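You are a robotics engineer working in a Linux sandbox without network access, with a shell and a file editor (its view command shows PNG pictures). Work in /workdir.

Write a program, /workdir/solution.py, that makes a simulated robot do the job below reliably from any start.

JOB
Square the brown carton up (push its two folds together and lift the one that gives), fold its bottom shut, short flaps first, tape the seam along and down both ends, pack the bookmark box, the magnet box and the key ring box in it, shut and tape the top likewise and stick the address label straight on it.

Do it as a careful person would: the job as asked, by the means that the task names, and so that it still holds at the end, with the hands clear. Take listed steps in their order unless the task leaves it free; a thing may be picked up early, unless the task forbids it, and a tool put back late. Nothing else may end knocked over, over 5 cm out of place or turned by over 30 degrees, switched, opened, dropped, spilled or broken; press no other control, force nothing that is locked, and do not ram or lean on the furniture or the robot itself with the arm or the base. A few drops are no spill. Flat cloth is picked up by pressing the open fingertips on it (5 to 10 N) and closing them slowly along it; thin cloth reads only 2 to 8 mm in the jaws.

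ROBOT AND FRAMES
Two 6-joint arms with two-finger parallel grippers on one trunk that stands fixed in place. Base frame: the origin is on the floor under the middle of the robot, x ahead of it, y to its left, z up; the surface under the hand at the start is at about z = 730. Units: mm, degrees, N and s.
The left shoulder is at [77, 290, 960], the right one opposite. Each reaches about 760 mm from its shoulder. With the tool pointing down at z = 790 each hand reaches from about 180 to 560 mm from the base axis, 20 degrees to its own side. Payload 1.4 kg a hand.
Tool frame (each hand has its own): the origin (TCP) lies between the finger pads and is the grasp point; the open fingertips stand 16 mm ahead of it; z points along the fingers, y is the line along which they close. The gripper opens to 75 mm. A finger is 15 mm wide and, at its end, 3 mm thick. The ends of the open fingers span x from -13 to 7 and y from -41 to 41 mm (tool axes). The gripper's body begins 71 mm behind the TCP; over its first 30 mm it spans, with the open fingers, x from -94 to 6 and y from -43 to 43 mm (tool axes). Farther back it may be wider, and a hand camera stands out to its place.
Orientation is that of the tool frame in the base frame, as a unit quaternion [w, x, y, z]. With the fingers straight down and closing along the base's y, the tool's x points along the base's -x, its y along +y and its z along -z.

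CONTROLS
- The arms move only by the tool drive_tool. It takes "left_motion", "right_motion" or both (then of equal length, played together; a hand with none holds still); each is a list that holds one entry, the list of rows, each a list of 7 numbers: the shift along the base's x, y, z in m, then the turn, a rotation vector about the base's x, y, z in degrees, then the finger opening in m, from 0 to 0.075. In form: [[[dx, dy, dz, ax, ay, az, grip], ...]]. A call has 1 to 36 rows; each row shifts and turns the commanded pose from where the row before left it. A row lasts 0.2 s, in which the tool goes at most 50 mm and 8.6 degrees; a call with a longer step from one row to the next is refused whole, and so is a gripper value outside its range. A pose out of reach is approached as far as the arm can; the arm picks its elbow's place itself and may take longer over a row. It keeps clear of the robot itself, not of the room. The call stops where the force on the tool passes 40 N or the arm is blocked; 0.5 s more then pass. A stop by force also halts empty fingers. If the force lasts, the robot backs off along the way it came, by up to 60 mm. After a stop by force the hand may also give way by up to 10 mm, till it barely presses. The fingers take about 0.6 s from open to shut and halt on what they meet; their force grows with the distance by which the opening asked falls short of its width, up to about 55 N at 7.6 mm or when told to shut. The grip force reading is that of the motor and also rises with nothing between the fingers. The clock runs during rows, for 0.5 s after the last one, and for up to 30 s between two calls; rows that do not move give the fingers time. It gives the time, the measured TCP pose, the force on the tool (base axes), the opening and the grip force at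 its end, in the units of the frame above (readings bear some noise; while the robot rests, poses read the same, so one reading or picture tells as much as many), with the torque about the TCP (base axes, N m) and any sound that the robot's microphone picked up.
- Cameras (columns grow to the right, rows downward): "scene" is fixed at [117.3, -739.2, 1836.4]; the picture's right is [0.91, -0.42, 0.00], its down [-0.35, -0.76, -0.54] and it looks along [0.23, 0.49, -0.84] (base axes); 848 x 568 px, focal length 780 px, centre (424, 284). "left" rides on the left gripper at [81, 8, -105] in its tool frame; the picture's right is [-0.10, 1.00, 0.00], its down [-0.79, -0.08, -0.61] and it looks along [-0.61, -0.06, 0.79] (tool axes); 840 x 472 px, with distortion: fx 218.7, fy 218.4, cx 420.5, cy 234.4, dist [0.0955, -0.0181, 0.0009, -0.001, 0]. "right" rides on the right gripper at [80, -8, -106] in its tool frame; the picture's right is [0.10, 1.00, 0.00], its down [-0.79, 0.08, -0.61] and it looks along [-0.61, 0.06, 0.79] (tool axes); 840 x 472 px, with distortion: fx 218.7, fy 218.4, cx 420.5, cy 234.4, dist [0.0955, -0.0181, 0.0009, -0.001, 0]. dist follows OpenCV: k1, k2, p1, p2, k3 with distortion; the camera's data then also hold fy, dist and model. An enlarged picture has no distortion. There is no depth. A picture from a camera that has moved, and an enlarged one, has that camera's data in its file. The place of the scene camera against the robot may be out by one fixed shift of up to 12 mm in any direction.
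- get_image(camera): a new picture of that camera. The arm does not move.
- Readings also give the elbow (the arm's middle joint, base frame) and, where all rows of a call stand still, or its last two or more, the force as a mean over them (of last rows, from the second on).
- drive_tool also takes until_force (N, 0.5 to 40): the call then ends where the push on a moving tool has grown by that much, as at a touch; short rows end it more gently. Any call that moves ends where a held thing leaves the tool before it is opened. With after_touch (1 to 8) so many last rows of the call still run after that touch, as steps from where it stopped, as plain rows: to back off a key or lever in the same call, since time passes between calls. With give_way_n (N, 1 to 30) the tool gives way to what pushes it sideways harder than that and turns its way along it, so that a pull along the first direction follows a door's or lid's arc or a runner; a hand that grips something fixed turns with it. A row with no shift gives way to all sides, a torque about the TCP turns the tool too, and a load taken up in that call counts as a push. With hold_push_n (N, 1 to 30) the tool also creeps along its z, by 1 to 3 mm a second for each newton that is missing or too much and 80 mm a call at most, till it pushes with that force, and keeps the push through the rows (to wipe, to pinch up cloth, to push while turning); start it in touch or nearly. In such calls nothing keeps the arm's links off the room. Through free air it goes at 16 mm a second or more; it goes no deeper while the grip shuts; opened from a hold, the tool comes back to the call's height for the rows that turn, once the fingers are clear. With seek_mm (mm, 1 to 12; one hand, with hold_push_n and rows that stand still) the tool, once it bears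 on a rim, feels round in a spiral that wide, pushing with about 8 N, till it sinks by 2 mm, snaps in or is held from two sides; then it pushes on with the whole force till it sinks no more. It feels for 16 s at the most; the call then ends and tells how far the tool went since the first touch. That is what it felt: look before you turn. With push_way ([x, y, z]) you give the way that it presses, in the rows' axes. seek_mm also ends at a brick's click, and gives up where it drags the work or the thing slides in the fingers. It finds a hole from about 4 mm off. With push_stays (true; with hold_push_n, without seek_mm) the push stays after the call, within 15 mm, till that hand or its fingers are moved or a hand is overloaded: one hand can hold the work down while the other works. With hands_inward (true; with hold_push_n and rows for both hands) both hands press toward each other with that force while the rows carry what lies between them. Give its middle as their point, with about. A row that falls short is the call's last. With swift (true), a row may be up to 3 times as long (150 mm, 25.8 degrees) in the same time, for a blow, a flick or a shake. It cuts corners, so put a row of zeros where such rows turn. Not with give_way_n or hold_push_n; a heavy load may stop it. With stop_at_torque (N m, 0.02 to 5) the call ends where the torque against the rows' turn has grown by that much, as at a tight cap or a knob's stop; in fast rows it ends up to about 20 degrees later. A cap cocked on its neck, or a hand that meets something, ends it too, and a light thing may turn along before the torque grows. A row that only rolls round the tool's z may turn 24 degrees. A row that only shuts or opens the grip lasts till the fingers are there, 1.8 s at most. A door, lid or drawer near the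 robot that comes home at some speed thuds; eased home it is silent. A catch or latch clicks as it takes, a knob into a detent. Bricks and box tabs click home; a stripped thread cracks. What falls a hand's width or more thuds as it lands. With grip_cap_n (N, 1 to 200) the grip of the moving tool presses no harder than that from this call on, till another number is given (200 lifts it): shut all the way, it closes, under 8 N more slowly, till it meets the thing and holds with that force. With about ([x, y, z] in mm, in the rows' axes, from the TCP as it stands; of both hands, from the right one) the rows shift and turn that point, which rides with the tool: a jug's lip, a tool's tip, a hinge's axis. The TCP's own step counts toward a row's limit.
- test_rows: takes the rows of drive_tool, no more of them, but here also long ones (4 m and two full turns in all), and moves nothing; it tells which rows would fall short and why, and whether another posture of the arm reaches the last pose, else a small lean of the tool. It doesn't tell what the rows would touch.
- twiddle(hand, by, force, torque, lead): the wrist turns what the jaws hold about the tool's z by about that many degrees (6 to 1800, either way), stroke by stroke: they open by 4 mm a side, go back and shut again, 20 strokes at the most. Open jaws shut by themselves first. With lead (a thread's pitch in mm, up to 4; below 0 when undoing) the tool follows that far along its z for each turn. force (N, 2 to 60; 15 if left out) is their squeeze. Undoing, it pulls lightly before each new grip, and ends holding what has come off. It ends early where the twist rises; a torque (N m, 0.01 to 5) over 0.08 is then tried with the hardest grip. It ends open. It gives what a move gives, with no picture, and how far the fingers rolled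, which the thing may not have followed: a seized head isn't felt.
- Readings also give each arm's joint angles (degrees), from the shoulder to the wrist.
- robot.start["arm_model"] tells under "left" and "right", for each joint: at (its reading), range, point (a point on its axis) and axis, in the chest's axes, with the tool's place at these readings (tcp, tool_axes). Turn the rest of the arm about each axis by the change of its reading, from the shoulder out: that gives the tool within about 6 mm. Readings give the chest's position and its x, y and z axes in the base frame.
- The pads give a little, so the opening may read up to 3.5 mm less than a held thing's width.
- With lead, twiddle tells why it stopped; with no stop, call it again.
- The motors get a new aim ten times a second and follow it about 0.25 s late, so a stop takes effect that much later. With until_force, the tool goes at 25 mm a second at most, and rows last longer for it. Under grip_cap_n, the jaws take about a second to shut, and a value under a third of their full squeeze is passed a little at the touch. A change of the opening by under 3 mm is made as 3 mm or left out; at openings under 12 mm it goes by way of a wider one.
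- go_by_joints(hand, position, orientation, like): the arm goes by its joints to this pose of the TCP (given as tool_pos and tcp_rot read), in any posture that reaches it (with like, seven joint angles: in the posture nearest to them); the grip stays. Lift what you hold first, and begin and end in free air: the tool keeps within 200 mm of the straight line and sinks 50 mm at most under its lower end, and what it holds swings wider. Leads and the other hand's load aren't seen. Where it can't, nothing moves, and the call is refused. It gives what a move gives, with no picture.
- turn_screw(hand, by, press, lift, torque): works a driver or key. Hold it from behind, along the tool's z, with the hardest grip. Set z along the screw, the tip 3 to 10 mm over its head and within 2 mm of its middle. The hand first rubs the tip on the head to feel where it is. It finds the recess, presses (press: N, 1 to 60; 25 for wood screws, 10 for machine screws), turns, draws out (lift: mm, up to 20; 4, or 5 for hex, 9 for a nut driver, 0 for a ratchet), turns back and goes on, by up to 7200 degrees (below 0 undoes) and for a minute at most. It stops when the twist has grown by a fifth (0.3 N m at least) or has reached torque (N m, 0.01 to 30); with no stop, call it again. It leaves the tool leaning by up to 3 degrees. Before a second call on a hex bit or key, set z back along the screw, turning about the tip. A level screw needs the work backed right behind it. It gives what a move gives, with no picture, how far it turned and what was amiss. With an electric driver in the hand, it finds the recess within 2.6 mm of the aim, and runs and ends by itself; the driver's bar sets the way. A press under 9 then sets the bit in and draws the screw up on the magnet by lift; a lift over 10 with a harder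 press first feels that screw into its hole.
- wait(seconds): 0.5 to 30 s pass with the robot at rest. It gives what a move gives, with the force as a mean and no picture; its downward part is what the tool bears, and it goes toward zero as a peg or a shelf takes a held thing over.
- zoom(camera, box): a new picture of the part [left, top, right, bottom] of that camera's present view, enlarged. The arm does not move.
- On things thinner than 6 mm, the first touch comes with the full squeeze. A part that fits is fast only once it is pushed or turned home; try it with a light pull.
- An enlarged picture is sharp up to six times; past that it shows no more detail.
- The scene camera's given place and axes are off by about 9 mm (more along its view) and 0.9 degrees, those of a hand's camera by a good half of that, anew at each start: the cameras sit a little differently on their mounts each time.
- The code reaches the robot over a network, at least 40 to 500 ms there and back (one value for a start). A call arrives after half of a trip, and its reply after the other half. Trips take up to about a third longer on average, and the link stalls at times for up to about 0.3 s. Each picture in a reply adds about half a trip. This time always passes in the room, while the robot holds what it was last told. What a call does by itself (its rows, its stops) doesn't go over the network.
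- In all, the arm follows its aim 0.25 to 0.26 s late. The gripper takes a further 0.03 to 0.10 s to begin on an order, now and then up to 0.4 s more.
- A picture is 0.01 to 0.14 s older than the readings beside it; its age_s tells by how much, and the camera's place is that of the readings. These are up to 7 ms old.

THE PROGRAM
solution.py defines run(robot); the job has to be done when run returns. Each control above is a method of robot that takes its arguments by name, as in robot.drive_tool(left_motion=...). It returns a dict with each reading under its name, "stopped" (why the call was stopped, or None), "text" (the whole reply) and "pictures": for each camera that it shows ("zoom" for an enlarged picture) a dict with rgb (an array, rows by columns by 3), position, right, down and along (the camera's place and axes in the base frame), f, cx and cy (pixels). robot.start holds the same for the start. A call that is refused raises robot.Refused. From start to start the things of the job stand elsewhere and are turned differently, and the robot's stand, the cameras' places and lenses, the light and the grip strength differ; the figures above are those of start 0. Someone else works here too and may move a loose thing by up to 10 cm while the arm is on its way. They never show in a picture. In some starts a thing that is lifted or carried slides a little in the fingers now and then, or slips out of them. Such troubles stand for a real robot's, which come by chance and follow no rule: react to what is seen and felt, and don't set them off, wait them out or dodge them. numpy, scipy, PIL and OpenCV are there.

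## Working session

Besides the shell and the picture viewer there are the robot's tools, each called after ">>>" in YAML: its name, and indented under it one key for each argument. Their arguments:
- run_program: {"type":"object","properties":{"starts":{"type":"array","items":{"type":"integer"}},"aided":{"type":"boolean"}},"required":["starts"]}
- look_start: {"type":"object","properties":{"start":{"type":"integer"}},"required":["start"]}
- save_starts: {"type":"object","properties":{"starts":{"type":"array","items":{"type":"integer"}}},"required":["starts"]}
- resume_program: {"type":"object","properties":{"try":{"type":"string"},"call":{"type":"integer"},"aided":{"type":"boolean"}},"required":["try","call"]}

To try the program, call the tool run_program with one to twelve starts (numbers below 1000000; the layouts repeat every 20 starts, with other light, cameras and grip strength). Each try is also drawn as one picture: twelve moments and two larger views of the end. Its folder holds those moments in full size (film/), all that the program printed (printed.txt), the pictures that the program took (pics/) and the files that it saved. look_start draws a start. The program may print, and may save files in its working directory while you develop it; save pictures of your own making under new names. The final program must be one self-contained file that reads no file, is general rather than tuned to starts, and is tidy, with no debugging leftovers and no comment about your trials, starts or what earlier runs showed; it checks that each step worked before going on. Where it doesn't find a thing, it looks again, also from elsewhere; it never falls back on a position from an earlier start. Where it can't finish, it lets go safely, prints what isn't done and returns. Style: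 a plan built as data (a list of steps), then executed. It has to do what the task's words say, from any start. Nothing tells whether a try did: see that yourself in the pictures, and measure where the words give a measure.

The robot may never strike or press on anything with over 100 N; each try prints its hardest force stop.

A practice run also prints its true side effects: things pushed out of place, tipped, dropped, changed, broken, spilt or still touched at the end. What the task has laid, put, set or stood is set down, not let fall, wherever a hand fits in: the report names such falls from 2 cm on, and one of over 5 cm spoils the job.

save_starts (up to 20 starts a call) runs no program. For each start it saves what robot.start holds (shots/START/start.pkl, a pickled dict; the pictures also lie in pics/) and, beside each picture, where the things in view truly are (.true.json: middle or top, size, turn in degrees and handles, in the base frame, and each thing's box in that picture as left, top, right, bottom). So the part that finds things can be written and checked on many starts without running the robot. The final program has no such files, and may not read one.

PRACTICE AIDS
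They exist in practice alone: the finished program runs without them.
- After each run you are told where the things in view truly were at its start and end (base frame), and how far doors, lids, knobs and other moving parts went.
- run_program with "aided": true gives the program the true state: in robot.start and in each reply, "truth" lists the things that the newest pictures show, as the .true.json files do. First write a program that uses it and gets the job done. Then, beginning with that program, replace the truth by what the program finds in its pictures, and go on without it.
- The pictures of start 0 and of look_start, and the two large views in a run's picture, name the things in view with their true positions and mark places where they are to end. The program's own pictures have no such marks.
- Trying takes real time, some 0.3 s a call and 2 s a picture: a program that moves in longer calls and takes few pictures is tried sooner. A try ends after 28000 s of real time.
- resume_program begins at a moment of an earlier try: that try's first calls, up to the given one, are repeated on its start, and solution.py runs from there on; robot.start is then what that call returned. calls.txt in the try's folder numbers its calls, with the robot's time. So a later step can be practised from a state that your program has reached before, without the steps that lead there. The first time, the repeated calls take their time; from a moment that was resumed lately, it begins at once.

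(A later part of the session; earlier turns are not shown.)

View /workdir/w/a.png

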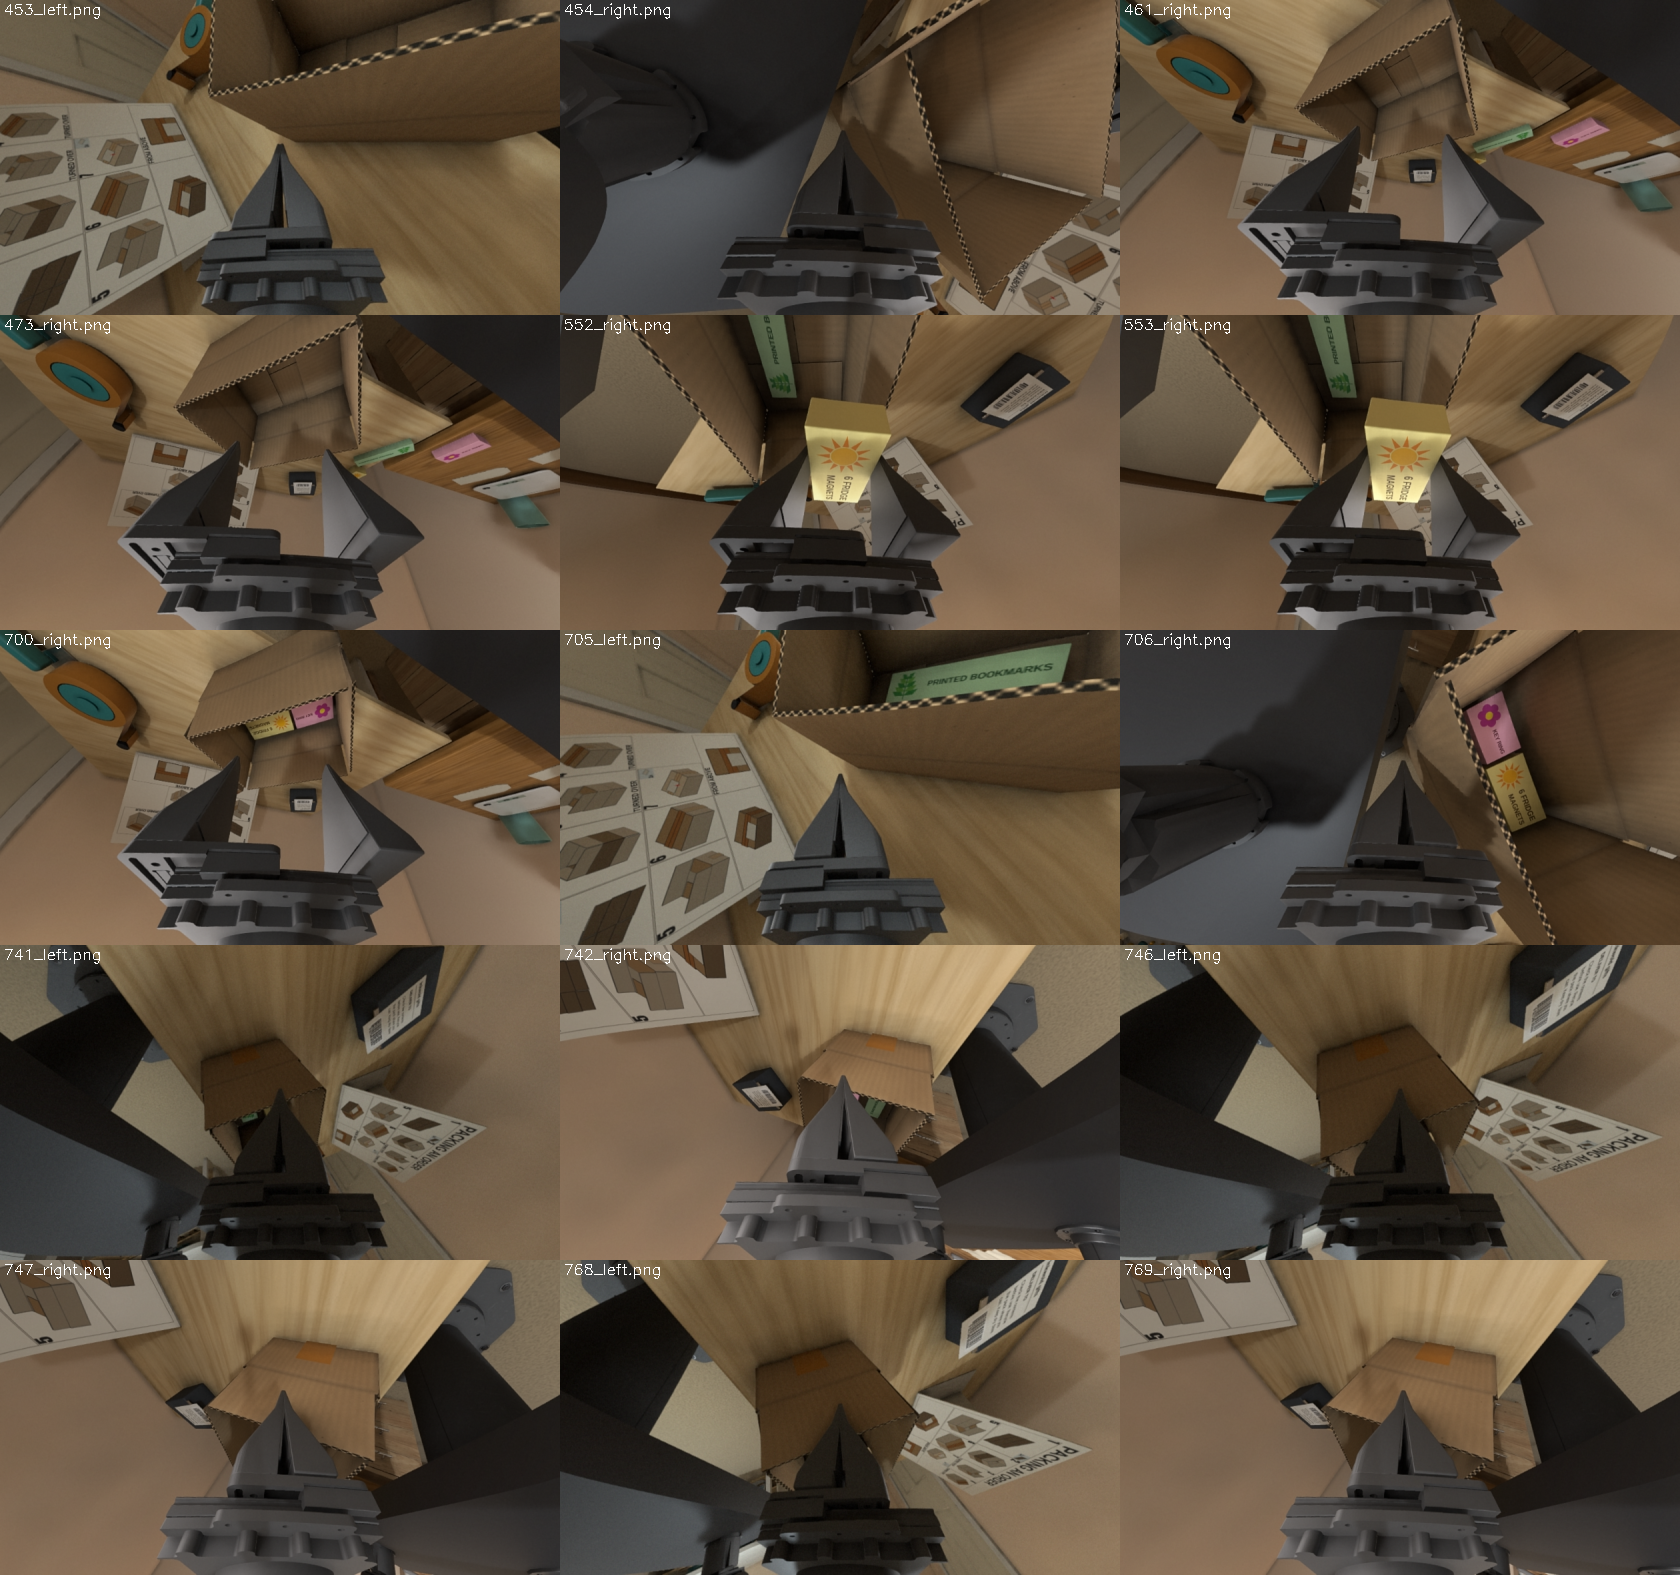

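```bash
cd /workdir/fin; sed -n 1,190p i_fold.py
```

```text
# ---------------------------------------------------------------- folding the flaps

SHEAR_PEAK, SHORT_PEAK = 140, 146  # card springs back: so far are the walls and the short flaps bent


def short_pinch(carton, lift=0.0, grip=0.0):
    """Both hands on the short flaps of the upright carton."""
    return {hand: Aim(carton.on_flap(hand, 0, 58, 10 * SIDE[hand]) + lift * UP, leaning(carton.yaw + carton.shear - 90, 30), grip)
            for hand in HANDS}


def over_shorts(carton):
    return {hand: replace(aim.back(50), rotation=ry(-8) @ aim.rotation) for hand, aim in short_pinch(carton, 15, 75.0).items()}


def short_push(carton, angle, lift, up=0):
    """The fingers of both hands on the short flaps. At first their slanting edges bear down too, which steadies the carton."""
    tilt, lean = np.interp(angle, (0, 22, 45, 115, SHORT_PEAK), (8, 19, 30, 30, 22)), np.interp(angle, (22, 60), (20, 12))
    return {hand: tip_at(carton.on_flap(hand, angle, 60, -6 * SIDE[hand], lift) + up * UP,
                         rz(carton.yaw) @ ry(-lean) @ leaning(-90 * SIDE[hand], tilt)) for hand in HANDS}


def short_moments(carton):
    return [short_push(carton, 0, 40, 45), short_push(carton, 0, 40), short_push(carton, SHORT_PEAK, 3)]


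def bent(carton, shear):
    """The carton at another shear, turned so that both hands have an easy reach."""
    return replace(carton, shear=shear).placed(carton.centre, carton.yaw - 0.6 * (shear - 90))


def folding_ease(job, carton, floor):
    moments = [over_shorts(carton), short_pinch(carton), *short_moments(carton)]
    places = [carton] + [bent(carton, SHEAR_PEAK)] * (carton.under < 45)
    return carton_ease(job, moments + [short_pinch(place, 8) for place in places[1:]], places, floor)


def folding_place(job):
    square = replace(job.carton, shear=90.0)
    spots = nearest_first(both_ways(20, 4), both_ways(25, 3), both_ways(8, 2))
    return choose((square.placed(vec(380 + x, -80 + y, 0), yaw) for x, y, yaw in spots),
                  lambda place, floor: folding_ease(job, place, floor), "fold the short flaps", enough=20)


def carry(job, target, peak=None):
    """Takes the upright carton to the target by its short flaps, on the way bending it to a peak shear."""
    rig = job.rig
    bring_in_reach(job, target, lambda carton: [over_shorts(carton), short_pinch(carton)])
    job.approach(CARTON, over_shorts(job.carton), ["shear", *SIDES])
    rig.settle(*HANDS)
    rig.move(short_pinch(job.carton, 0, 75.0), speed=15)
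    rig.grip(HANDS, 0.0)
    way = [job.carton, *between(job.carton, target, 2)]
    if peak:
        way += [bent(target, shear) for shear in (90 + (peak - 90) * share for share in (0.5, 1, 0.5))] + [target]
    rig.move(*(short_pinch(place, 8) for place in way), speed=15)
    rig.move(short_pinch(target), speed=5)
    job.carton = target
    rig.grip(HANDS, 70.0)
    rig.move(over_shorts(target), loose=True)
    if not job.glance(CARTON, HANDS, SIDES, {"shear": 18}):
        job.find(CARTON, LEFT, SIDES, {"shear": 30})


def set_square(job):
    """Sets the upright carton before the robot, bending it until it stays square."""
    peak = SHEAR_PEAK
    for _ in range(3):
        carry(job, folding_place(job), peak)
        if abs(job.carton.shear - 90) < 5:
            return
        peak = SHEAR_PEAK if job.carton.shear < 90 else 165 - job.carton.shear
    raise Trouble("the carton does not stay square")


def fold_shorts(job):
    """Folds both short flaps in, so far that they stay nearly flat."""
    rig, job.sealed = job.rig, False
    if abs(job.carton.shear - 90) > 8:
        set_square(job)
    bring_in_reach(job, folding_place(job), short_moments)
    job.approach(CARTON, short_push(job.carton, 0, 40, 45), ["shear", *SIDES])
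    carton = job.carton = job.carton.creasing(*HANDS)
    rig.settle(*HANDS)
    rig.move(short_push(carton, 0, 40), short_push(carton, 0, 20))
    rig.move(*(short_push(carton, angle, 3) for angle in (10, 22, 35)), speed=8, loose=True)
    job.carton = carton.folded(left=35, right=35)
    if not job.glance(CARTON, HANDS, ["shear", *SIDES]) or abs(job.carton.shear - 90) > 12:
        rig.move(short_push(carton, 0, 40), short_push(carton, 0, 40, 45), loose=True)
        job.carton = carton
        raise Trouble("the carton gives way instead of its flaps")
    rig.move(*(short_push(carton, angle, 3) for angle in np.linspace(45, SHORT_PEAK, 9)), speed=8, loose=True)
    rig.move(short_push(carton, 90, 5), short_push(carton, 70, 5), short_push(carton, 70, 5, 75), speed=10, loose=True)
    job.carton = carton.folded(left=72, right=72)
    if not job.glance(CARTON, HANDS, ["shear", *SIDES]):
        job.find(CARTON, LEFT, ["shear", "far", "near"], {"left": 72, "right": 72})
    if min(map(job.carton.flap, HANDS)) < 55:
        raise Trouble("the short flaps have not stayed in")


def long_pinch(carton, side, angle, grip=0.0, lift=0.0):
    """The left hand on the left end of a long flap; on the far one it lies low, to pass beside the near one."""
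    sign, tilt = (1, 76 if carton.under < 45 else 70) if side == "far" else (-1, 58)
    return Aim(carton.on_flap(side, angle, 58, 88 * sign, lift), carton.rotation @ ry(-sign * angle) @ leaning(-90, tilt), grip)


def far_peak(carton):
    """How far the left hand can take the far flap."""
    return 70 if carton.under < 45 else 62


def shorts_hold(carton, up=0, aside=0):
    """The open right hand with a fingertip on each short flap."""
    middle, back = FLAP / 2 * (cos_sin(carton.flap(RIGHT))[1] - cos_sin(carton.flap(LEFT))[1]), 0.15 * max(0, up - 40)
    return tip_at(carton.at(-35 - back, middle + aside, 42 + up), carton.rotation @ leaning(0, 15 + 0.75 * back), 75.0)


def far_press(carton, angle, lift, force=0.0):
    """The right fingertips on the far flap, near its right end, which leaves room for the left hand."""
    c, s = cos_sin(angle)
    rotation = carton.rotation @ ry(-np.interp(angle, (70, 90), (22, 14))) @ leaning(-90)
    return tip_at(carton.on_flap("far", angle, 56, -80, lift), rotation).pushing(carton.rotation @ (-force * c, 0, -force * s))


def near_press(carton, angle, lift, force=0.0):
    """The left hand with one fingertip on the near flap; when that is flat, the other is on the far flap."""
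    c, s = cos_sin(angle)
    aim = tip_at(carton.on_flap("near", angle, 66, -72, lift) + 22 * carton.rotation[:, 0],
                 carton.rotation @ leaning(-90, 40), 40.0)
    return aim.pushing(carton.rotation @ (force * c, 0, -force * s))


def long_moments(carton):
    peak = far_peak(carton)
    pinches = [long_pinch(carton, side, angle, 30.0).back(back) for side, angle, back in
               (("far", 0, 0), ("far", peak, 0), ("far", peak, 55), ("near", 0, 70), ("near", 68, 0), ("near", 38, 55))]
    others = [shorts_hold(carton, 125), shorts_hold(carton), far_press(carton, peak, 5).up(65), far_press(carton, 90, 2)]
    return [{LEFT: aim} for aim in pinches + [near_press(carton, 36, 20).up(45)]] + [{RIGHT: aim} for aim in others]


def pinch_long(job, side, leeway=18):
    rig = job.rig
    job.approach(CARTON, {LEFT: long_pinch(job.carton, side, job.carton.flap(side), 50.0).back(70)}, SIDES, leeway)
    aim = long_pinch(job.carton, side, job.carton.flap(side), 50.0)
    rig.move({LEFT: aim.back(55)})
    rig.settle(LEFT)
    rig.move({LEFT: aim}, speed=15)
    rig.grip([LEFT], 0.0)
    if rig[LEFT].gap() < 1.5:
        raise Trouble(f"the {side} flap is not between the fingers")


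def leave_long(job, opening):
    job.rig.grip([LEFT], opening)
    job.rig.move({LEFT: job.rig[LEFT].aim.back(55)}, loose=True)


def draw_by_far_flap(job, place):
    bring_in_reach(job, place,
                   lambda carton: [{LEFT: long_pinch(carton, "far", carton.flap("far")).back(back)} for back in (0, 70)])
    job.park(RIGHT)
    pinch_long(job, "far")
    way = between(job.carton, place, 5)
    job.rig.move(*({LEFT: long_pinch(stage, "far", job.carton.flap("far"))} for stage in way), speed=12, turn=4)
    job.carton = job.carton.placed(place.centre, place.yaw)


def cover_shorts(job, place):
    """Gets the far flap over the short ones, on which it jams unless the right hand keeps both of them flat."""
    rig = job.rig
    rig.travel({RIGHT: shorts_hold(job.carton, 125)})
    job.glance(CARTON, HANDS, ["shear", "left", "right"])
    for aside in (0, 5, -5):
        if rig[LEFT].gap() < 1.5:
            raise Trouble("the far flap has slipped from the fingers")
        rig.move({RIGHT: shorts_hold(job.carton, 60)}, loose=True)
        job.glance(CARTON, [RIGHT], ["left", "right"])
        rig.move({RIGHT: shorts_hold(job.carton, 40, aside)})
        rig.settle(RIGHT)
        rig.move({RIGHT: shorts_hold(job.carton, 0, aside)}, speed=10)
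        upright, job.carton = rig[LEFT].aim, job.carton.creasing("far")
        rig.move(*({LEFT: long_pinch(place, "far", max(angle, job.carton.flap("far")))} for angle in (10, 20, 30, 40)), turn=5)
        if rig[LEFT].gap() < 5.5:
            return
        rig.move({LEFT: long_pinch(place, "far", 20)}, {LEFT: upright}, turn=5, loose=True)
    raise Trouble("the far flap jams on a short one")
```

```bash
cd /workdir/fin; cat k_turn.py; grep -n "class Carton" -A115 d_things.py | cut -d- -f2- | tail -108
```

```text
# ---------------------------------------------------------------- turning the carton over

def best_tool(job, usual, moments, floor=-math.inf, enough=12):
    """Of the tool orientations round a usual heading, tilt and roll: the one that suits the moments, and the margin."""
    tools = (leaning(*np.add(usual, change)) for change in nearest_first(both_ways(20, 2), both_ways(10, 1), both_ways(30, 1)))
    return best(tools, lambda tool, low: job.rig.ease(moments(tool), [CARTON], max(low, floor)), enough)


def steering_tip(carton, hand, tool, off, along, up=0, force=0):
    """The fingertips on a long wall: off its middle they turn the carton."""
    aim = tip_at(carton.at(SIDE[hand] * (86.4 + off), SIDE[hand] * along, 15 + up), tool)
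    return aim.pushing(-SIDE[hand] * force * carton.rotation[:, 0])


def lever(carton, target):
    """How far off the walls' middles the fingertips begin."""
    turn = wrap(target.yaw - carton.yaw)
    return math.copysign(70, turn) * (abs(turn) > 3)


def steering_tools(job, target, floor=-math.inf):
    def moments(hand, tool):
        return [{hand: steering_tip(job.carton, hand, tool, 25, first, 60)},
                *({hand: steering_tip(place, hand, tool, 0, along), "at": place} for place, along in
                  ((job.carton, first), (turned, first), (turned, 0), (target, 0)))]
    turned, first = job.carton.placed(job.carton.centre, target.yaw), lever(job.carton, target)
    return {hand: best_tool(job, usual, partial(moments, hand), floor)
            for hand, usual in ((LEFT, (-100, 50, -150)), (RIGHT, (80, 40, 150)))}


def steer(job, target):
    """Turns the upright carton between two fingertips, then slides it between them."""
    rig, tools, first = job.rig, steering_tools(job, target), lever(job.carton, target)

    def tips(place, off=0, up=0, along=first, force=0):
        return {hand: steering_tip(place, hand, tools[hand][0], off, along, up, force) for hand in HANDS}

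    job.approach(CARTON, tips(job.carton, 25, 60))
    rig.move(tips(job.carton, 25))
    rig.settle(*HANDS)
    turned = job.carton.placed(job.carton.centre, target.yaw)
    if first:
        rig.move(*(tips(place) for place in [job.carton, *between(job.carton, turned, 4)]), speed=8)
        rig.move(tips(turned, 14), tips(turned, 14, 0, 0), speed=15)
    rig.move(tips(turned, -3, 0, 0, 3), speed=8)
    rig.move(tips(target, -3, 0, 0, 3), speed=8)
    rig.move(tips(target, 4, 0, 0), speed=3)
    job.carton = target
    rig.move(tips(target, 25, 0, 0), tips(target, 25, 60, 0))
    if not job.glance(CARTON, HANDS, spans={"x": 21, "y": 21, "yaw": 12}):
        job.find(CARTON, RIGHT)


def bring_in_reach(job, target, moments):
    """Steers a carton that has strayed toward a target, until the hands can do these moments of work on it."""
    for _ in range(4):
        if job.rig.ease(moments(job.carton), [CARTON]) > -3:
            return
        steer(job, between(job.carton, job.carton.placed(target.centre, target.yaw),
                           1 + int(abs(wrap(target.yaw - job.carton.yaw)) / 35))[0])


def turning_spot(job, target):
    """The nearest place where the carton meets nothing as it is turned, and then slid to the target."""
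    def score(place, floor):
        turned = place.placed(place.centre, target.yaw)
        return min(job.space(stage, CARTON, overhang=25) for stage in between(place, turned, 6) + between(turned, target, 6))

    shifts = nearest_first(both_ways(12, 4) + [-60, -72], both_ways(20, 3))
    return best((job.carton.placed(job.carton.centre + (x, y, 0), job.carton.yaw) for x, y in shifts), score,
                min(18, score(target, 0) - 1))[0]


def tipped(carton, angle):
    """The carton, standing on its flaps, tipped about the lower edge of the near one."""
    rotation = carton.rotation @ ry(-angle)
    return replace(carton, centre=carton.at(-83.4, 0, -131) + rotation @ (83.4, 0, 131), rotation=rotation)


def lying(carton):
    """The carton once it has been tipped onto its near wall, with its open end as the one to be worked on."""
    return Carton(tipped(carton, 90).centre, rz(carton.yaw + 180) @ ry(-90), under=90.0).resting()


def tipping_push(carton, tool, angle, off=0):
    return tip_at(tipped(carton, angle).at(86.4 + off, 0, 37), tool)


def foot_stop(carton, tool, off=0):
    return tip_at(carton.at(-88.4 - off, 0, -123), tool)


def receiver(carton, angle, back=0):
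    """The right fingers under the upper edge of the near wall."""
    rotation = sideways(carton.yaw - 15, np.interp(angle, (70, 85), (15, 30)), 1)
    point = tipped(carton, angle).at(-83.4, 0, 53) + (22 - back) * rotation[:, 2] - 6 * UP
    return tip_at(at_height(point, max(point[2], TABLE_Z + 7)), rotation)


def tipping_tools(job, carton, floor=-math.inf):
    def pushes(tool):
        return [{LEFT: tipping_push(carton, tool, angle), "at": tipped(carton, angle)} for angle in (0, 20, 40)]

    def stops(tool):
        drawn = foot_stop(carton, tool, 20).back(70)
        return [{RIGHT: foot_stop(carton, tool), "at": tipped(carton, 20)}, {RIGHT: foot_stop(carton, tool, 40).up(60)},
                *({RIGHT: drawn.toward(receiver(carton, 44, 40), share)} for share in (0, 0.3, 0.5, 0.7))]

    return {LEFT: best_tool(job, (-80, 50, -90), pushes, floor), RIGHT: best_tool(job, (60, 60, 90), stops, floor)}


def packing_stands(carton):
    spots = nearest_first(both_ways(20, 2) + [-60, -80], both_ways(20, 2), both_ways(10, 1))
    upright = Carton(vec(0, 0, 0), np.eye(3), under=carton.under).resting()
    return [upright.placed(vec(400 + x, -200 + y, 0), yaw - 165) for x, y, yaw in spots]


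def second_raisings(job, carton, count=12):
    stands = [stand for stand in packing_stands(carton) if job.space(stand, CARTON) > 25][:count]
    pinches = nearest_first((-30, 0, -60), (30, 45, 15), (20, 28, 35))
    return (raising(carton, stand, along, skew, dip, -1) for stand in stands for along, skew, dip in pinches)


def turning_ease(job, carton, floor):
    moments = [{RIGHT: receiver(carton, angle, back)} for angle, back in ((44, 40), (44, 0), (70, 0), (85, 0), (85, 45))]
    least = carton_ease(job, moments, [tipped(carton, angle) for angle in (0, 45, 90)], floor)
    for tools in (tipping_tools, steering_tools):
        if least > floor:
            least = min(least, *(margin for _, margin in tools(job, carton, floor).values()))
    if least > floor:
        ways = second_raisings(job, lying(carton), 1)
        least = min(least, best(ways, lambda way, low: raising_ease(job, way, max(low, floor)), least)[1])
    return least


def sure_turning_ease(job, carton, floor):
    """The same, allowing for a carton that ends a few degrees off."""
    least = math.inf
    for off, grace in ((0, 0), (-3, 5), (3, 5)):
        least = min(least, grace + turning_ease(job, carton.varied("yaw", off), floor - grace)) if least > floor else least
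    return least


def set_sideways(job):
    """Turns the carton until it can be tipped to the right."""
    job.find(CARTON, RIGHT)
    spots = nearest_first(both_ways(15, 2) + [-45, -60, -75], both_ways(20, 2), both_ways(6, 1) + [12, 18])
    target = choose((job.carton.placed(vec(400 + x, -50 + y, 0), 78 + yaw) for x, y, yaw in spots),
                    partial(sure_turning_ease, job), "turn the carton over", enough=10, least=-6)
    needed, spot = min(3, turning_ease(job, target, -5) - 5), turning_spot(job, target)
    if lever(job.carton, target) and displacement(job.carton, spot) > 1:
        steer(job, spot)
    for _ in range(3):
        if displacement(job.carton, target) < 32 and turning_ease(job, job.carton, needed) > needed:
            return
        steer(job, target)


def tip_over(job):
    """Tips the carton with the left hand and lowers it onto its side with the right."""
    if job.carton.under > 45:
        return
    if job.might_be:  # it has fallen back
        set_sideways(job)
    rig = job.rig
    (push_tool, _), (stop_tool, _) = tipping_tools(job, job.carton).values()
    job.approach(CARTON, {LEFT: tipping_push(job.carton, push_tool, 0, 25), RIGHT: foot_stop(job.carton, stop_tool, 40).up(60)})
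    carton = job.carton
    push, stop = partial(tipping_push, carton, push_tool), partial(foot_stop, carton, stop_tool)
    rig.move({LEFT: push(0, 20), RIGHT: stop(20).up(6)})
    rig.settle(*HANDS)
    rig.move({RIGHT: stop()}, speed=8)
    job.might_be = [carton, lying(carton), lying(carton).stood(135)]
    rig.move(*({LEFT: push(angle)} for angle in range(0, 21, 5)), speed=6)
    rig.move({RIGHT: stop(20).back(70)}, {RIGHT: receiver(carton, 44, 40)})
    rig.settle(RIGHT)
    rig.move({RIGHT: receiver(carton, 44)}, speed=15)
    rig.move(*({LEFT: push(angle)} for angle in range(25, 41, 5)), speed=6)
    rig.move({LEFT: push(40, 30)})
    rig.move(*({RIGHT: receiver(carton, angle)} for angle in range(50, 86, 5)), speed=8)
    rig.move({RIGHT: receiver(carton, 85, 45)}, speed=5)
    job.carton = lying(carton)
    rig.move({RIGHT: rig[RIGHT].aim.up(100)})
    job.find(CARTON, LEFT, SIDES, {"x": 21, "y": 21, "yaw": 12})
    if job.carton.under < 45:
        raise Trouble("the carton has not tipped")


def stand_on_bottom(job):
    if not job.carton.upright:
        raise_carton(job, LEFT, partial(second_raisings, job))
    job.park(LEFT)
    check_standing(job)
    if abs(job.carton.yaw) > 90:
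        job.carton = job.carton.turned_about()
    the seam at that end is. Flaps that are not among the creased ones stand nearly straight.
    """
    shear: float = 90.0
    flaps: tuple = (0.0, 0.0, 0.0, 0.0)
    under: float = 0.0
    taped: bool = False
    creased: frozenset = frozenset()
    spacing = 16

    @property
    def upright(self):
        return bool(self.rotation[2, 2] > 0.5)

    def flap(self, side):
        return self.flaps[SIDES.index(side)]

    def folded(self, **angles):
        return replace(self, flaps=tuple(angles.get(side, angle) for side, angle in zip(SIDES, self.flaps)))

    def creasing(self, *sides):
        return replace(self, creased=self.creased.union(sides))

    def sprung(self):
        """The same carton with nothing holding its flaps down."""
        far, near = (angle * (0.57 if angle > 60 else 1) for angle in (self.flap("far"), self.flap("near")))
        shorts = {side: min(self.flap(side), 68 if far < 25 else 89) for side in HANDS}
        return replace(self.folded(far=far, near=near, **shorts), taped=False)

    def varied(self, name, amount):
        if name in SIDES:
            fixed = self.taped or (name == "near" and not self.upright)
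            most = 2 if name not in self.creased else 100 if name in HANDS else 91
            return self if fixed else self.folded(**{name: float(np.clip(self.flap(name) + amount, -6, most))})
        if name == "shear":
            return replace(self, shear=self.shear + amount) if self.upright else self.sheared(self.shear + amount)
        return super().varied(name, amount).resting() if name == "pitch" else super().varied(name, amount)

    def resting(self):
        """The same carton, set down on the table."""
        lowest = (np.reshape(self.edges(), (-1, 3)) @ self.rotation[2]).min()
        return replace(self, centre=at_height(self.centre, TABLE_Z - lowest + 1.7 * (self.under > 45 or not self.upright)))

    def left_fold(self):
        """Of the lying carton: the middle of the fold on its left that lies on the table."""
        return at_height(self.at(0, 110 + 80 * cos_sin(self.shear)[0], 0), TABLE_Z)

    def sheared(self, shear):
        """The lying carton at another shear, with its lower wall where it is."""
        other = replace(self, shear=shear).resting()
        return replace(other, centre=other.centre + self.left_fold() - other.left_fold())

    def stood(self, ahead=0):
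        """The lying carton, stood on its far end."""
        return replace(self, centre=self.at(0, 0, -ahead), rotation=rz(self.yaw)).resting()

    def turned_about(self):
        """The same carton, seen with its left and right exchanged."""
        return replace(self, rotation=self.rotation @ rz(180), flaps=self.flaps[2:] + self.flaps[:2])

    def wall(self, side):
        """A wall's middle, its outward normal, the way along it, its half length and half height."""
        c, s = cos_sin(self.shear)
        sign = 1 if side in ("far", "left") else -1
        if side in ("far", "near"):
            return sign * vec(80 * s + 1.7, -80 * c, 0), sign * vec(1, 0, 0), sign * vec(0, 1, 0), 110 + 1.7 * s, 51
        along = vec(-80 * s - 1.7, 80 * c, 0)
        return sign * vec(0, 110 + 1.7 * s, 0), sign * vec(c, s, 0), sign * unit(along), norm(along), 47

    def flap_frame(self, side, angle=None, end=1):
        """The middle of a flap's hinge, and axes: out of the flap, along the hinge, up the flap."""
        middle, out, along, _, height = self.wall(side)
        c, s = cos_sin((self.flap(side) if end > 0 else self.under) if angle is None else angle)
        up = c * end * UP - s * out
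        return middle + end * height * UP, np.column_stack([np.cross(along, up), along, up])

    def on_flap(self, side, angle, reach, along=0.0, lift=0.0):
        """A point of a flap folded by that angle: from its hinge, to its left, and off its outer face."""
        hinge, frame = self.flap_frame(side, angle)
        return self.at(*(hinge + frame @ (lift, along, reach)))

    def parts(self):
        parts = []
        for side in SIDES:
            middle, _, along, half, height = self.wall(side)
            parts.append(block(middle, np.column_stack([np.cross(along, UP), along, UP]), (1.7, half, height)))
            for end in (1, -1):
                hinge, frame = self.flap_frame(side, end=end)
                parts.append(block(hinge + frame[:, 2] * FLAP / 2, frame, (1.7, half - 3.5, FLAP / 2)))
        return parts

    def edges(self):
        edges = []
        for side in SIDES:
            middle, _, along, half, _ = self.wall(side)
            edges.append((middle + half * along - 47 * UP, middle + half * along + 47 * UP))
            for end in (1, -1):
                hinge, frame = self.flap_frame(side, end=end)
                edges += loop(*(hinge + frame @ (0, k * (half - 3.5), reach)
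                                for k, reach in ((1, 0), (-1, 0), (-1, FLAP), (1, FLAP))))
        return edges

    def sharp(self):
        sharp = []
        for side, angle in zip(SIDES, self.flaps):
            sharp.append(self.shear > 25 or side in ("left", "right"))
            for bend, taped in ((angle, self.taped), (self.under, self.under > 45)):
                sharp += [bend > 25, True, not taped and (bend < 88 or side in ("far", "near")), True]
        return np.array(sharp)
```

```bash
cd /workdir/fin; sed -n 60,160p h_open.py; grep -n "def square_up" -A22 h_open.py; cd ../runs/117_start606;  awk '$4!="drive_tool"' calls.txt | awk '$1>70&&$1<230{printf "%s:%s:%s ",$1,$2,substr($4,1,4)}'; echo; python3 - <<'E'
import json,glob,numpy as np
for f in sorted(glob.glob('/workdir/runs/117_start606/pics/*t.json'))[28:70]:
    j=json.load(open(f)); print(f.split('/')[-1][:5],np.round(j['position']).astype(int).tolist(),end=' | ')
E
```

```text
def push_moments(carton, tilt):
    fold = partial(fold_push, carton, tilt)
    return [{RIGHT: aim} for aim in (fold(0, (0, -14, 2)), fold(14).pushing(rz(carton.yaw) @ (0, 20, 0)), fold(0, (0, -25, 75)),
                                     fold(OVER_SHEAR), fold(OPEN_SHEAR, (0, -30, 60)))]


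def opening_ease(job, carton, stand, floor):
    """The margin for opening the carton where it lies, and for raising it from there to where it is to stand."""
    least = min(-2 * job.things["table"].overhang([fold_stop(carton, 0).point]) - 10, job.space(carton, CARTON),
                job.space(carton.sheared(OPEN_SHEAR), CARTON) - 10, job.space(carton.sheared(112), CARTON) - 10)
    for moments in (stop_moments, push_moments):
        if least > floor:
            least = min(least, best_tilt(job, partial(moments, carton), floor)[1])
    if least > floor:
        ways = raisings(carton.sheared(OPEN_SHEAR), stand, few=True)
        least = min(least, best(ways, lambda way, low: raising_ease(job, way, max(low, floor)), least)[1])
    return least


def drag_tip(carton, hand, depth, tilt, inward):
    point = (carton.at(depth, 80 * SIDE[hand], 52.7) if carton.upright
             else at_height(carton.at(0, 115 * SIDE[hand], depth), TABLE_Z + 7))
    return tip_at(point, leaning(-inward * SIDE[hand], tilt))


def drag(job, target):
    """Slides the flat or the shut carton over the table under two fingertips."""
    rig = job.rig

    def score(hand, touch, floor):
        moments = [{hand: drag_tip(place, hand, *touch).up(up)} for place in (job.carton, target) for up in (5, 50)]
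        return rig.ease(moments, [CARTON], floor)

    def tips(place, up=0):
        return {hand: drag_tip(place, hand, *touches[hand]).up(up) for hand in HANDS}

    options = nearest_first(both_ways(45, 2), (15, 0, 30, 40, -12), (10, 45, 80))
    touches = {hand: choose(options, partial(score, hand), "slide the carton", enough=15) for hand in HANDS}
    job.approach(CARTON, tips(job.carton, 50))
    rig.move(tips(job.carton, 30))
    rig.settle(*HANDS)
    level = {hand: rig.feel_down(hand, 45, 5).point[2] for hand in HANDS}

    def pressed(place):
        return {hand: aim.up(level[hand] - aim.point[2]).pushing(-DRAG_FORCE * UP) for hand, aim in tips(place).items()}

    rig.move(*map(pressed, [job.carton, *(slide_way(job, target) or [target])]), speed=10)
    for _ in range(2):
        for hand in HANDS:
            rig[hand].correct(0.9, UP)
        rig.move(pressed(target))
    for hand in HANDS:
        rig[hand].trim = np.zeros(6)
    job.carton = target if target.upright else target.sheared(FLAT_SHEAR)
    rig.move(tips(target), tips(target, 50))
    if not job.glance(CARTON, HANDS, spans={"x": 21, "y": 21}):
        job.find(CARTON, RIGHT)


def slide_way(job, target):
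    """Places on a free way for the carton, or None."""
    tight = min(6, *(job.space(place, CARTON, overhang=90) - 2 for place in (job.carton, target)))
    for back in (0, 25, 50):
        middle = between(job.carton, target, 2)[0].varied("x", -back)
        way = between(job.carton, middle, 3) + between(middle, target, 3)
        if all(job.space(place, CARTON, overhang=90) > tight for place in way):
            return way
    return None


def lay_ready(job):
    """Slides the flat carton to where both hands can open it, unless it lies there."""
    stand = next(standing_places(job, OPEN_SHEAR))

    def score(place, floor):
        least = opening_ease(job, place, stand, max(floor, -5))
        return least if least <= max(floor, -5) or slide_way(job, place) else -5

    for _ in range(3):
        margin = opening_ease(job, job.carton, stand, -5)
        if margin > (3 if job.carton.shear < LOOSE_SHEAR else -2):
            return
        spots = nearest_first(both_ways(8, 10), both_ways(20, 5), both_ways(4, 3))
        target = choose((job.carton.placed(vec(420 + x, -170 + y, 0), yaw) for x, y, yaw in spots), score,
                        "open the carton", enough=18, least=-2)
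        if margin > max(-2, opening_ease(job, target, stand, -5) - 4):
            return
        drag(job, target)


def fold_pressure(job, shear):
    """The push across the carton that keeps it opening: the flatter it is, the more it takes."""
    return rz(job.carton.yaw)[:, 1] * job.fold_force * np.interp(shear, (12, 20, 30, 40, 60, 85),
                                                                (1, 0.85, 0.65, 0.45, 0.25, 0.12))


def set_stop(job, tilt):
    """Sets the left fingertips against the fold, and gives their aim. If they catch on the table, they go a little higher."""
    rig, across = job.rig, rz(job.carton.yaw)[:, 1]
229:def square_up(job):
230-    if job.carton.shear < 40:
231-        lay_ready(job)
232-        push_folds(job)
233-    job.find(CARTON, LEFT, ["shear"], {"shear": 30, "x": 28, "y": 42, "yaw": 12})
234-    if job.carton.shear < 40:
235-        raise Trouble("the carton has not opened")
236-
237-
238-# -- raising it by its upper flap
239-
240-RAISING = ((0, 0, 0), (10, 0, 2), (20, 0, 5), (30, 0, 10), (45, 0, 22), (60, 0.2, 30), (75, 0.6, 30), (90, 1, 20))
241-
242-
243-def standing_places(job, shear):
244-    """Free places for the carton to be raised to, from where both hands can take it."""
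245-    upright = Carton(vec(0, 0, 0), np.eye(3), shear).resting()
246-    for yaw, (x, y) in itertools.product((35, 25, 15), nearest_first(both_ways(20, 5), both_ways(30, 3))):
247-        place = upright.placed(vec(380 + x, -90 + y, 0), yaw - 0.8 * max(shear - 68, 0))
248-        if carton_ease(job, [over_shorts(place), short_pinch(place)], [place], 15) > 15:
249-            yield place
250-    raise Trouble("there is no room to stand the carton")
251-
73:172.4:get_ 89:196.5:get_ 91:199.0:get_ 105:218.4:get_ 109:224.4:get_ 111:227.5:get_ 125:245.2:get_ 131:267.2:get_ 132:267.4:get_ 142:281.4:get_ 143:281.5:get_ 146:287.0:get_ 147:287.2:get_ 151:302.9:get_ 152:303.1:get_ 156:308.8:get_ 157:309.0:get_ 162:325.7:get_ 163:325.9:get_ 173:338.8:get_ 174:339.0:get_ 177:343.7:get_ 178:343.8:get_ 182:360.2:get_ 183:360.4:get_ 187:366.4:get_ 188:366.6:get_ 191:369.7:get_ 192:370.0:get_ 197:386.1:get_ 198:386.2:get_ 203:394.1:get_ 209:404.5:get_ 210:404.6:get_ 
089_l [204, 228, 936] | 092_l [342, 178, 870] | 111_l [298, 226, 884] | 113_l [199, 11, 931] | 129_l [179, 323, 976] | 133_r [340, -489, 1054] | 135_r [304, -626, 925] | 151_r [316, -493, 1053] | 158_l [208, -63, 859] | 159_r [201, -460, 884] | 170_l [312, -21, 855] | 171_r [292, -420, 884] | 174_l [270, 29, 840] | 175_r [239, -486, 900] | 180_l [272, -89, 891] | 181_r [272, -369, 885] | 185_l [277, 25, 842] | 186_r [254, -487, 900] | 192_l [271, -87, 891] | 193_r [271, -368, 885] | 203_l [251, -85, 887] | 204_r [264, -366, 885] | 208_l [261, 27, 840] | 209_r [241, -488, 900] | 214_l [272, -88, 891] | 215_r [273, -368, 886] | 219_l [260, 29, 842] | 220_r [237, -484, 900] | 223_l [253, 16, 843] | 224_r [250, -482, 881] | 230_l [264, -92, 890] | 231_r [279, -372, 885] | 236_l [306, -16, 1039] | 243_l [268, 37, 863] | 244_r [237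, -488, 898] | 287_l [282, 32, 1107] | 290_l [204, -18, 948] | 303_r [239, -175, 1159] | 306_l [163, -32, 1064] | 307_r [295, -228, 1060] | 315_l [173, 17, 1060] | 316_r [241, -210, 1057] | 
```

```bash
cd /workdir/dev; grep -n "def between" -A8 ../fin/*.py | cut -d- -f3-; grep -n "def carton_ease" -A10 ../fin/*.py | cut -d- -f3-;  grep -n "def best(" -A14 ../fin/a*.py; grep -n "def leaning" -A5 ../fin/a*.py; grep -n "bring_in_reach\|leeway" ../fin/*.py | cut -c1-170; sed -n 190,270p ../fin/i_fold.py; sed -n 252,323p ../fin/h_open.py
```

```text
../fin/h_open.py:21:def between(a, b, count):
    """Places on the way from one place of a thing to another, which is the last."""
    return [b.placed(a.centre + (b.centre - a.centre) * share, a.yaw + wrap(b.yaw - a.yaw) * share)
            for share in np.arange(1, count + 1) / count]


def swung(shear):
    """How far the lying carton's right fold has come from where it lay flat."""
    c, s = cos_sin(shear)
../fin/h_open.py:12:def carton_ease(job, moments, places, floor):
    """The margin of some work on the carton, which meanwhile takes up these places."""
    least = job.rig.ease(moments, [CARTON], floor)
    for place in places:
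        if least > floor:
            least = min(least, job.space(place, CARTON, overhang=25))
    return least


def between(a, b, count):
    """Places on the way from one place of a thing to another, which is the last."""
146:def best(options, score, enough=math.inf):
147-    """The best option and its score; score(option, floor) may give up below the floor."""
148-    winner, floor = None, -math.inf
149-    for option in options:
150-        value = score(option, floor)
151-        if value > floor:
152-            winner, floor = option, value
153-            if floor >= enough:
154-                break
155-    return winner, floor
156-
157-
158-# ---------------------------------------------------------------- kinematics
159-
160-SHOULDER = {LEFT: vec(60, 300, 960), RIGHT: vec(60, -300, 960)}
110:def leaning(toward, tilt=0.0, roll=0.0):
111-    """Fingers down, their tips leaning toward a heading; at roll 0 the camera trails."""
112-    return rz(toward) @ ry(180 - tilt) @ rz(roll)
113-
114-
115-def sideways(toward, dip, camera_side):
../fin/f_job.py:187:    def approach(self, name, goals, free=(), leeway=18):
../fin/f_job.py:198:            if displacement(before, self.things[name]) < leeway:
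../fin/f_job.py:200:        if displacement(before, self.things[name]) >= leeway:
../fin/g_clear.py:303:    leeway = np.clip(-job.space(gun, GUN, overhang=200), 0, 12)  # where it lies against something, the fingers may touch that too
../fin/g_clear.py:304:    grasps = [(grasp, leeway + gun_ease(job, gun, grasp, 2 - leeway)) for grasp in GUN_GRASPS
../fin/i_fold.py:50:    bring_in_reach(job, target, lambda carton: [over_shorts(carton), short_pinch(carton)])
../fin/i_fold.py:83:    bring_in_reach(job, folding_place(job), short_moments)
../fin/i_fold.py:143:def pinch_long(job, side, leeway=18):
../fin/i_fold.py:145:    job.approach(CARTON, {LEFT: long_pinch(job.carton, side, job.carton.flap(side), 50.0).back(70)}, SIDES, leeway)
../fin/i_fold.py:161:    bring_in_reach(job, place,
../fin/i_fold.py:229:    pinch_long(job, "near", leeway=35)
../fin/i_fold.py:240:    job.approach(CARTON, {LEFT: near_press(job.carton, first, 20).up(45)}, ["near"], leeway=35)
../fin/j_tape.py:136:    bring_in_reach(job, taping_place(job), taping_moments)
../fin/k_turn.py:56:def bring_in_reach(job, target, moments):

def bend_far(job, place):
    """Draws the carton to its place and bends the far flap, until the right hand can take it over."""
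    rig, peak = job.rig, far_peak(place)
    draw_by_far_flap(job, place)
    cover_shorts(job, place)
    carton = job.carton
    rig.move({RIGHT: shorts_hold(carton, 115)}, {LEFT: long_pinch(place, "far", 54)},
             {LEFT: long_pinch(place, "far", peak), RIGHT: far_press(carton, peak, 5).up(65)},
             {RIGHT: far_press(carton, peak, 5).up(10)}, loose=True)
    rig.move({RIGHT: far_press(carton, peak, 2)}, {RIGHT: far_press(carton, peak, 2, 4)}, speed=5, loose=True)
    rig.grip([LEFT], 22.0)
    opened = [long_pinch(place, "far", peak, 22 + 2 * lift, lift) for lift in (5, 10)]
    rig.move(*({LEFT: aim} for aim in (*opened, opened[-1].back(50))), loose=True)
    job.carton = carton.folded(far=peak, left=88, right=88)


def catch_far(job):
    """Brings the right hand onto a far flap that has been bent before."""
    if taping_ease(job, job.carton, 2) <= 2:
        draw_by_far_flap(job, taping_place(job))
        leave_long(job, 30.0)
    job.park(LEFT)
    job.approach(CARTON, {RIGHT: far_press(job.carton, job.carton.flap("far"), 5).up(60)}, ["far", "near"])
    job.rig.settle(RIGHT)
    job.rig.move({RIGHT: far_press(job.carton, job.carton.flap("far"), 5).up(10)})


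def press_far(job):
    rig, carton = job.rig, job.carton
    way = [far_press(carton, angle, 2, np.interp(angle, (55, 68, 90), (0, 4, 7)))
           for angle in np.linspace(carton.flap("far"), 90, 5)]
    rig.move(*({RIGHT: aim} for aim in (*way[1:], far_press(carton, 90, 2, 12))), speed=8)
    job.carton = carton.folded(far=90, left=90, right=90)
    if rig[RIGHT].here().point[2] > carton.at(0, 0, 62)[2]:
        raise Trouble("the far flap does not go down")


def bend_near(job):
    pinch_long(job, "near", leeway=35)
    carton, job.carton = job.carton, job.carton.creasing("near").folded(near=30)
    job.rig.move(*({LEFT: long_pinch(carton, "near", max(angle, carton.flap("near")))}
                   for angle in (10, 20, 30, 42, 54, 68, 54, 38)), turn=5)
    leave_long(job, 34.0)


def press_near(job):
    """Presses the near flap down. The left hand takes over both long flaps."""
    rig = job.rig
    first = max(36, job.carton.flap("near"))
    job.approach(CARTON, {LEFT: near_press(job.carton, first, 20).up(45)}, ["near"], leeway=35)
    carton = job.carton
    rig.move({LEFT: near_press(carton, first, 20).up(15)})
    rig.settle(LEFT)
    way = [near_press(carton, angle, 2, np.interp(angle, (36, 90), (0, 6))) for angle in np.linspace(first, 90, 5)]
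    rig.move(*({LEFT: aim} for aim in way), speed=8, loose=True)
    for force in (9, 12):
        rig[LEFT].correct(0.9, UP)
        rig.move({LEFT: near_press(carton, 90, 4, force)}, speed=4, loose=True)
    job.carton = carton.folded(near=90)
    across, _, height = (rig[LEFT].here().point - rig[LEFT].aim.point) @ carton.rotation
    if abs(across) > 12 or height > 8:
        raise Trouble("the near flap does not go down")
    lifted = best(map(rig[RIGHT].aim.up, (70, 55, 40, 25)), lambda aim, floor: rig[RIGHT].freedom(aim), 0)[0]
    rig.move({RIGHT: rig[RIGHT].aim.up(3)}, {RIGHT: lifted}, speed=12)


def fold_longs(job):
    """Folds both long flaps down where the carton can be taped, and keeps the left hand on them."""
    if job.carton.flap("far") > 40:
        catch_far(job)
    else:
        bend_far(job, taping_place(job))
    press_far(job)
    if job.carton.flap("near") < 25:
        bend_near(job)
    press_near(job)
    job.rig.travel({RIGHT: shorts_hold(job.carton, 125).moved(job.carton.rotation @ (-20, -120, 0))})
    if not job.glance(CARTON, HANDS, ["shear", "far", "near"]) or min(job.carton.flap("far"), job.carton.flap("near")) < 78:
        raise Trouble("the long flaps are not held down")
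    job.holding = True

def raising(carton, stand, along, skew, dip, side):
    """The places of a carton that is raised onto its far end, each with the aim of the hand on its upper flap."""
    start = carton.on_flap("far", 0, 48, along)
    pin = (start - carton.centre) @ carton.rotation
    end, way = stand.at(*pin), []
    for tilt, share, lift in RAISING:
        turn = rz(carton.yaw + wrap(stand.yaw - carton.yaw, -60 * (side < 0)) * share)
        place = replace(carton, rotation=turn @ ry(tilt - 90)).resting()
        point = at_height(start + (end - start) * tilt / 90, place.at(*pin)[2] + lift)
        way.append((replace(place, centre=point - place.rotation @ pin),
                    Aim(point, turn @ ry(max(tilt, dip)) @ sideways(skew, 0, side), 0.0)))
    return way


def raisings(carton, stand, few=False):
    pinches = itertools.product(*(((20, 35), (30, 60), (-30, -60)) if few
                                  else ((20, 28, 35, 45), (30, 60, 0), (-45, -30, -65, -15))))
    return (raising(carton, stand, along, skew, dip, 1) for dip, along, skew in pinches)


def before_flap(aim):
    return aim.back(65).up(10).gripping(62.0)


def off_flap(place, aim):
    turn = rz(place.yaw)
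    return Aim(aim.tcp + 37 * UP, turn @ ry(-15) @ turn.T @ aim.rotation, 40.0)


def raising_ease(job, way, floor, hand=LEFT):
    (lying, first), last = way[0], way[-1]
    moments = [{hand: before_flap(first)}, {hand: first.gripping(50.0), "at": lying}, {hand: off_flap(*last)}]
    return carton_ease(job, moments + [{hand: aim} for _, aim in way[1:]], [place for place, _ in way[3::2]], floor)


def raise_carton(job, hand, ways):
    """Stands the lying carton on its far end; ways gives the options for a carton."""
    rig = job.rig

    def chosen():
        return choose(ways(job.carton), lambda way, floor: raising_ease(job, way, floor, hand), "stand the carton up", enough=14)

    job.park(OTHER[hand])
    job.approach(CARTON, {hand: before_flap(chosen()[0][1])}, ["shear", "far"])
    places, aims = zip(*chosen())
    rig.move({hand: aims[0].back(55).gripping(62.0)})
    rig.settle(hand)
    rig.move({hand: aims[0].gripping(62.0)}, {hand: aims[0].gripping(45.0)}, speed=15)
    rig.grip([hand], 0.0, 7)
    job.might_be = [job.carton, job.carton.stood(), places[-1].resting()]
    rig.move(*({hand: aim} for aim in aims[1:4]), speed=9)
    rig.move(*({hand: aim} for aim in aims[4:]), speed=15, grip_cap_n=30)
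    rig.move({hand: aims[-1].up(-18)}, speed=4)
    job.carton = places[-1].resting()
    rig.grip([hand], 40.0)
    rig.move({hand: off_flap(places[-1], aims[-1])}, loose=True)


def check_standing(job, **spans):
    job.find(CARTON, RIGHT, SIDES, {"x": 21, "y": 21, "yaw": 12, **spans})
    if not job.carton.upright:
        raise Trouble("the carton has fallen back")
    job.might_be = []


def stand_up(job):
    """Stands the carton on its top flaps, so that its bottom is up."""
    if not job.carton.upright:
        stands = list(itertools.islice(standing_places(job, job.carton.shear), 4))
        raise_carton(job, LEFT, lambda carton: (way for stand in stands for way in raisings(carton, stand)))
    check_standing(job, shear=12)
```

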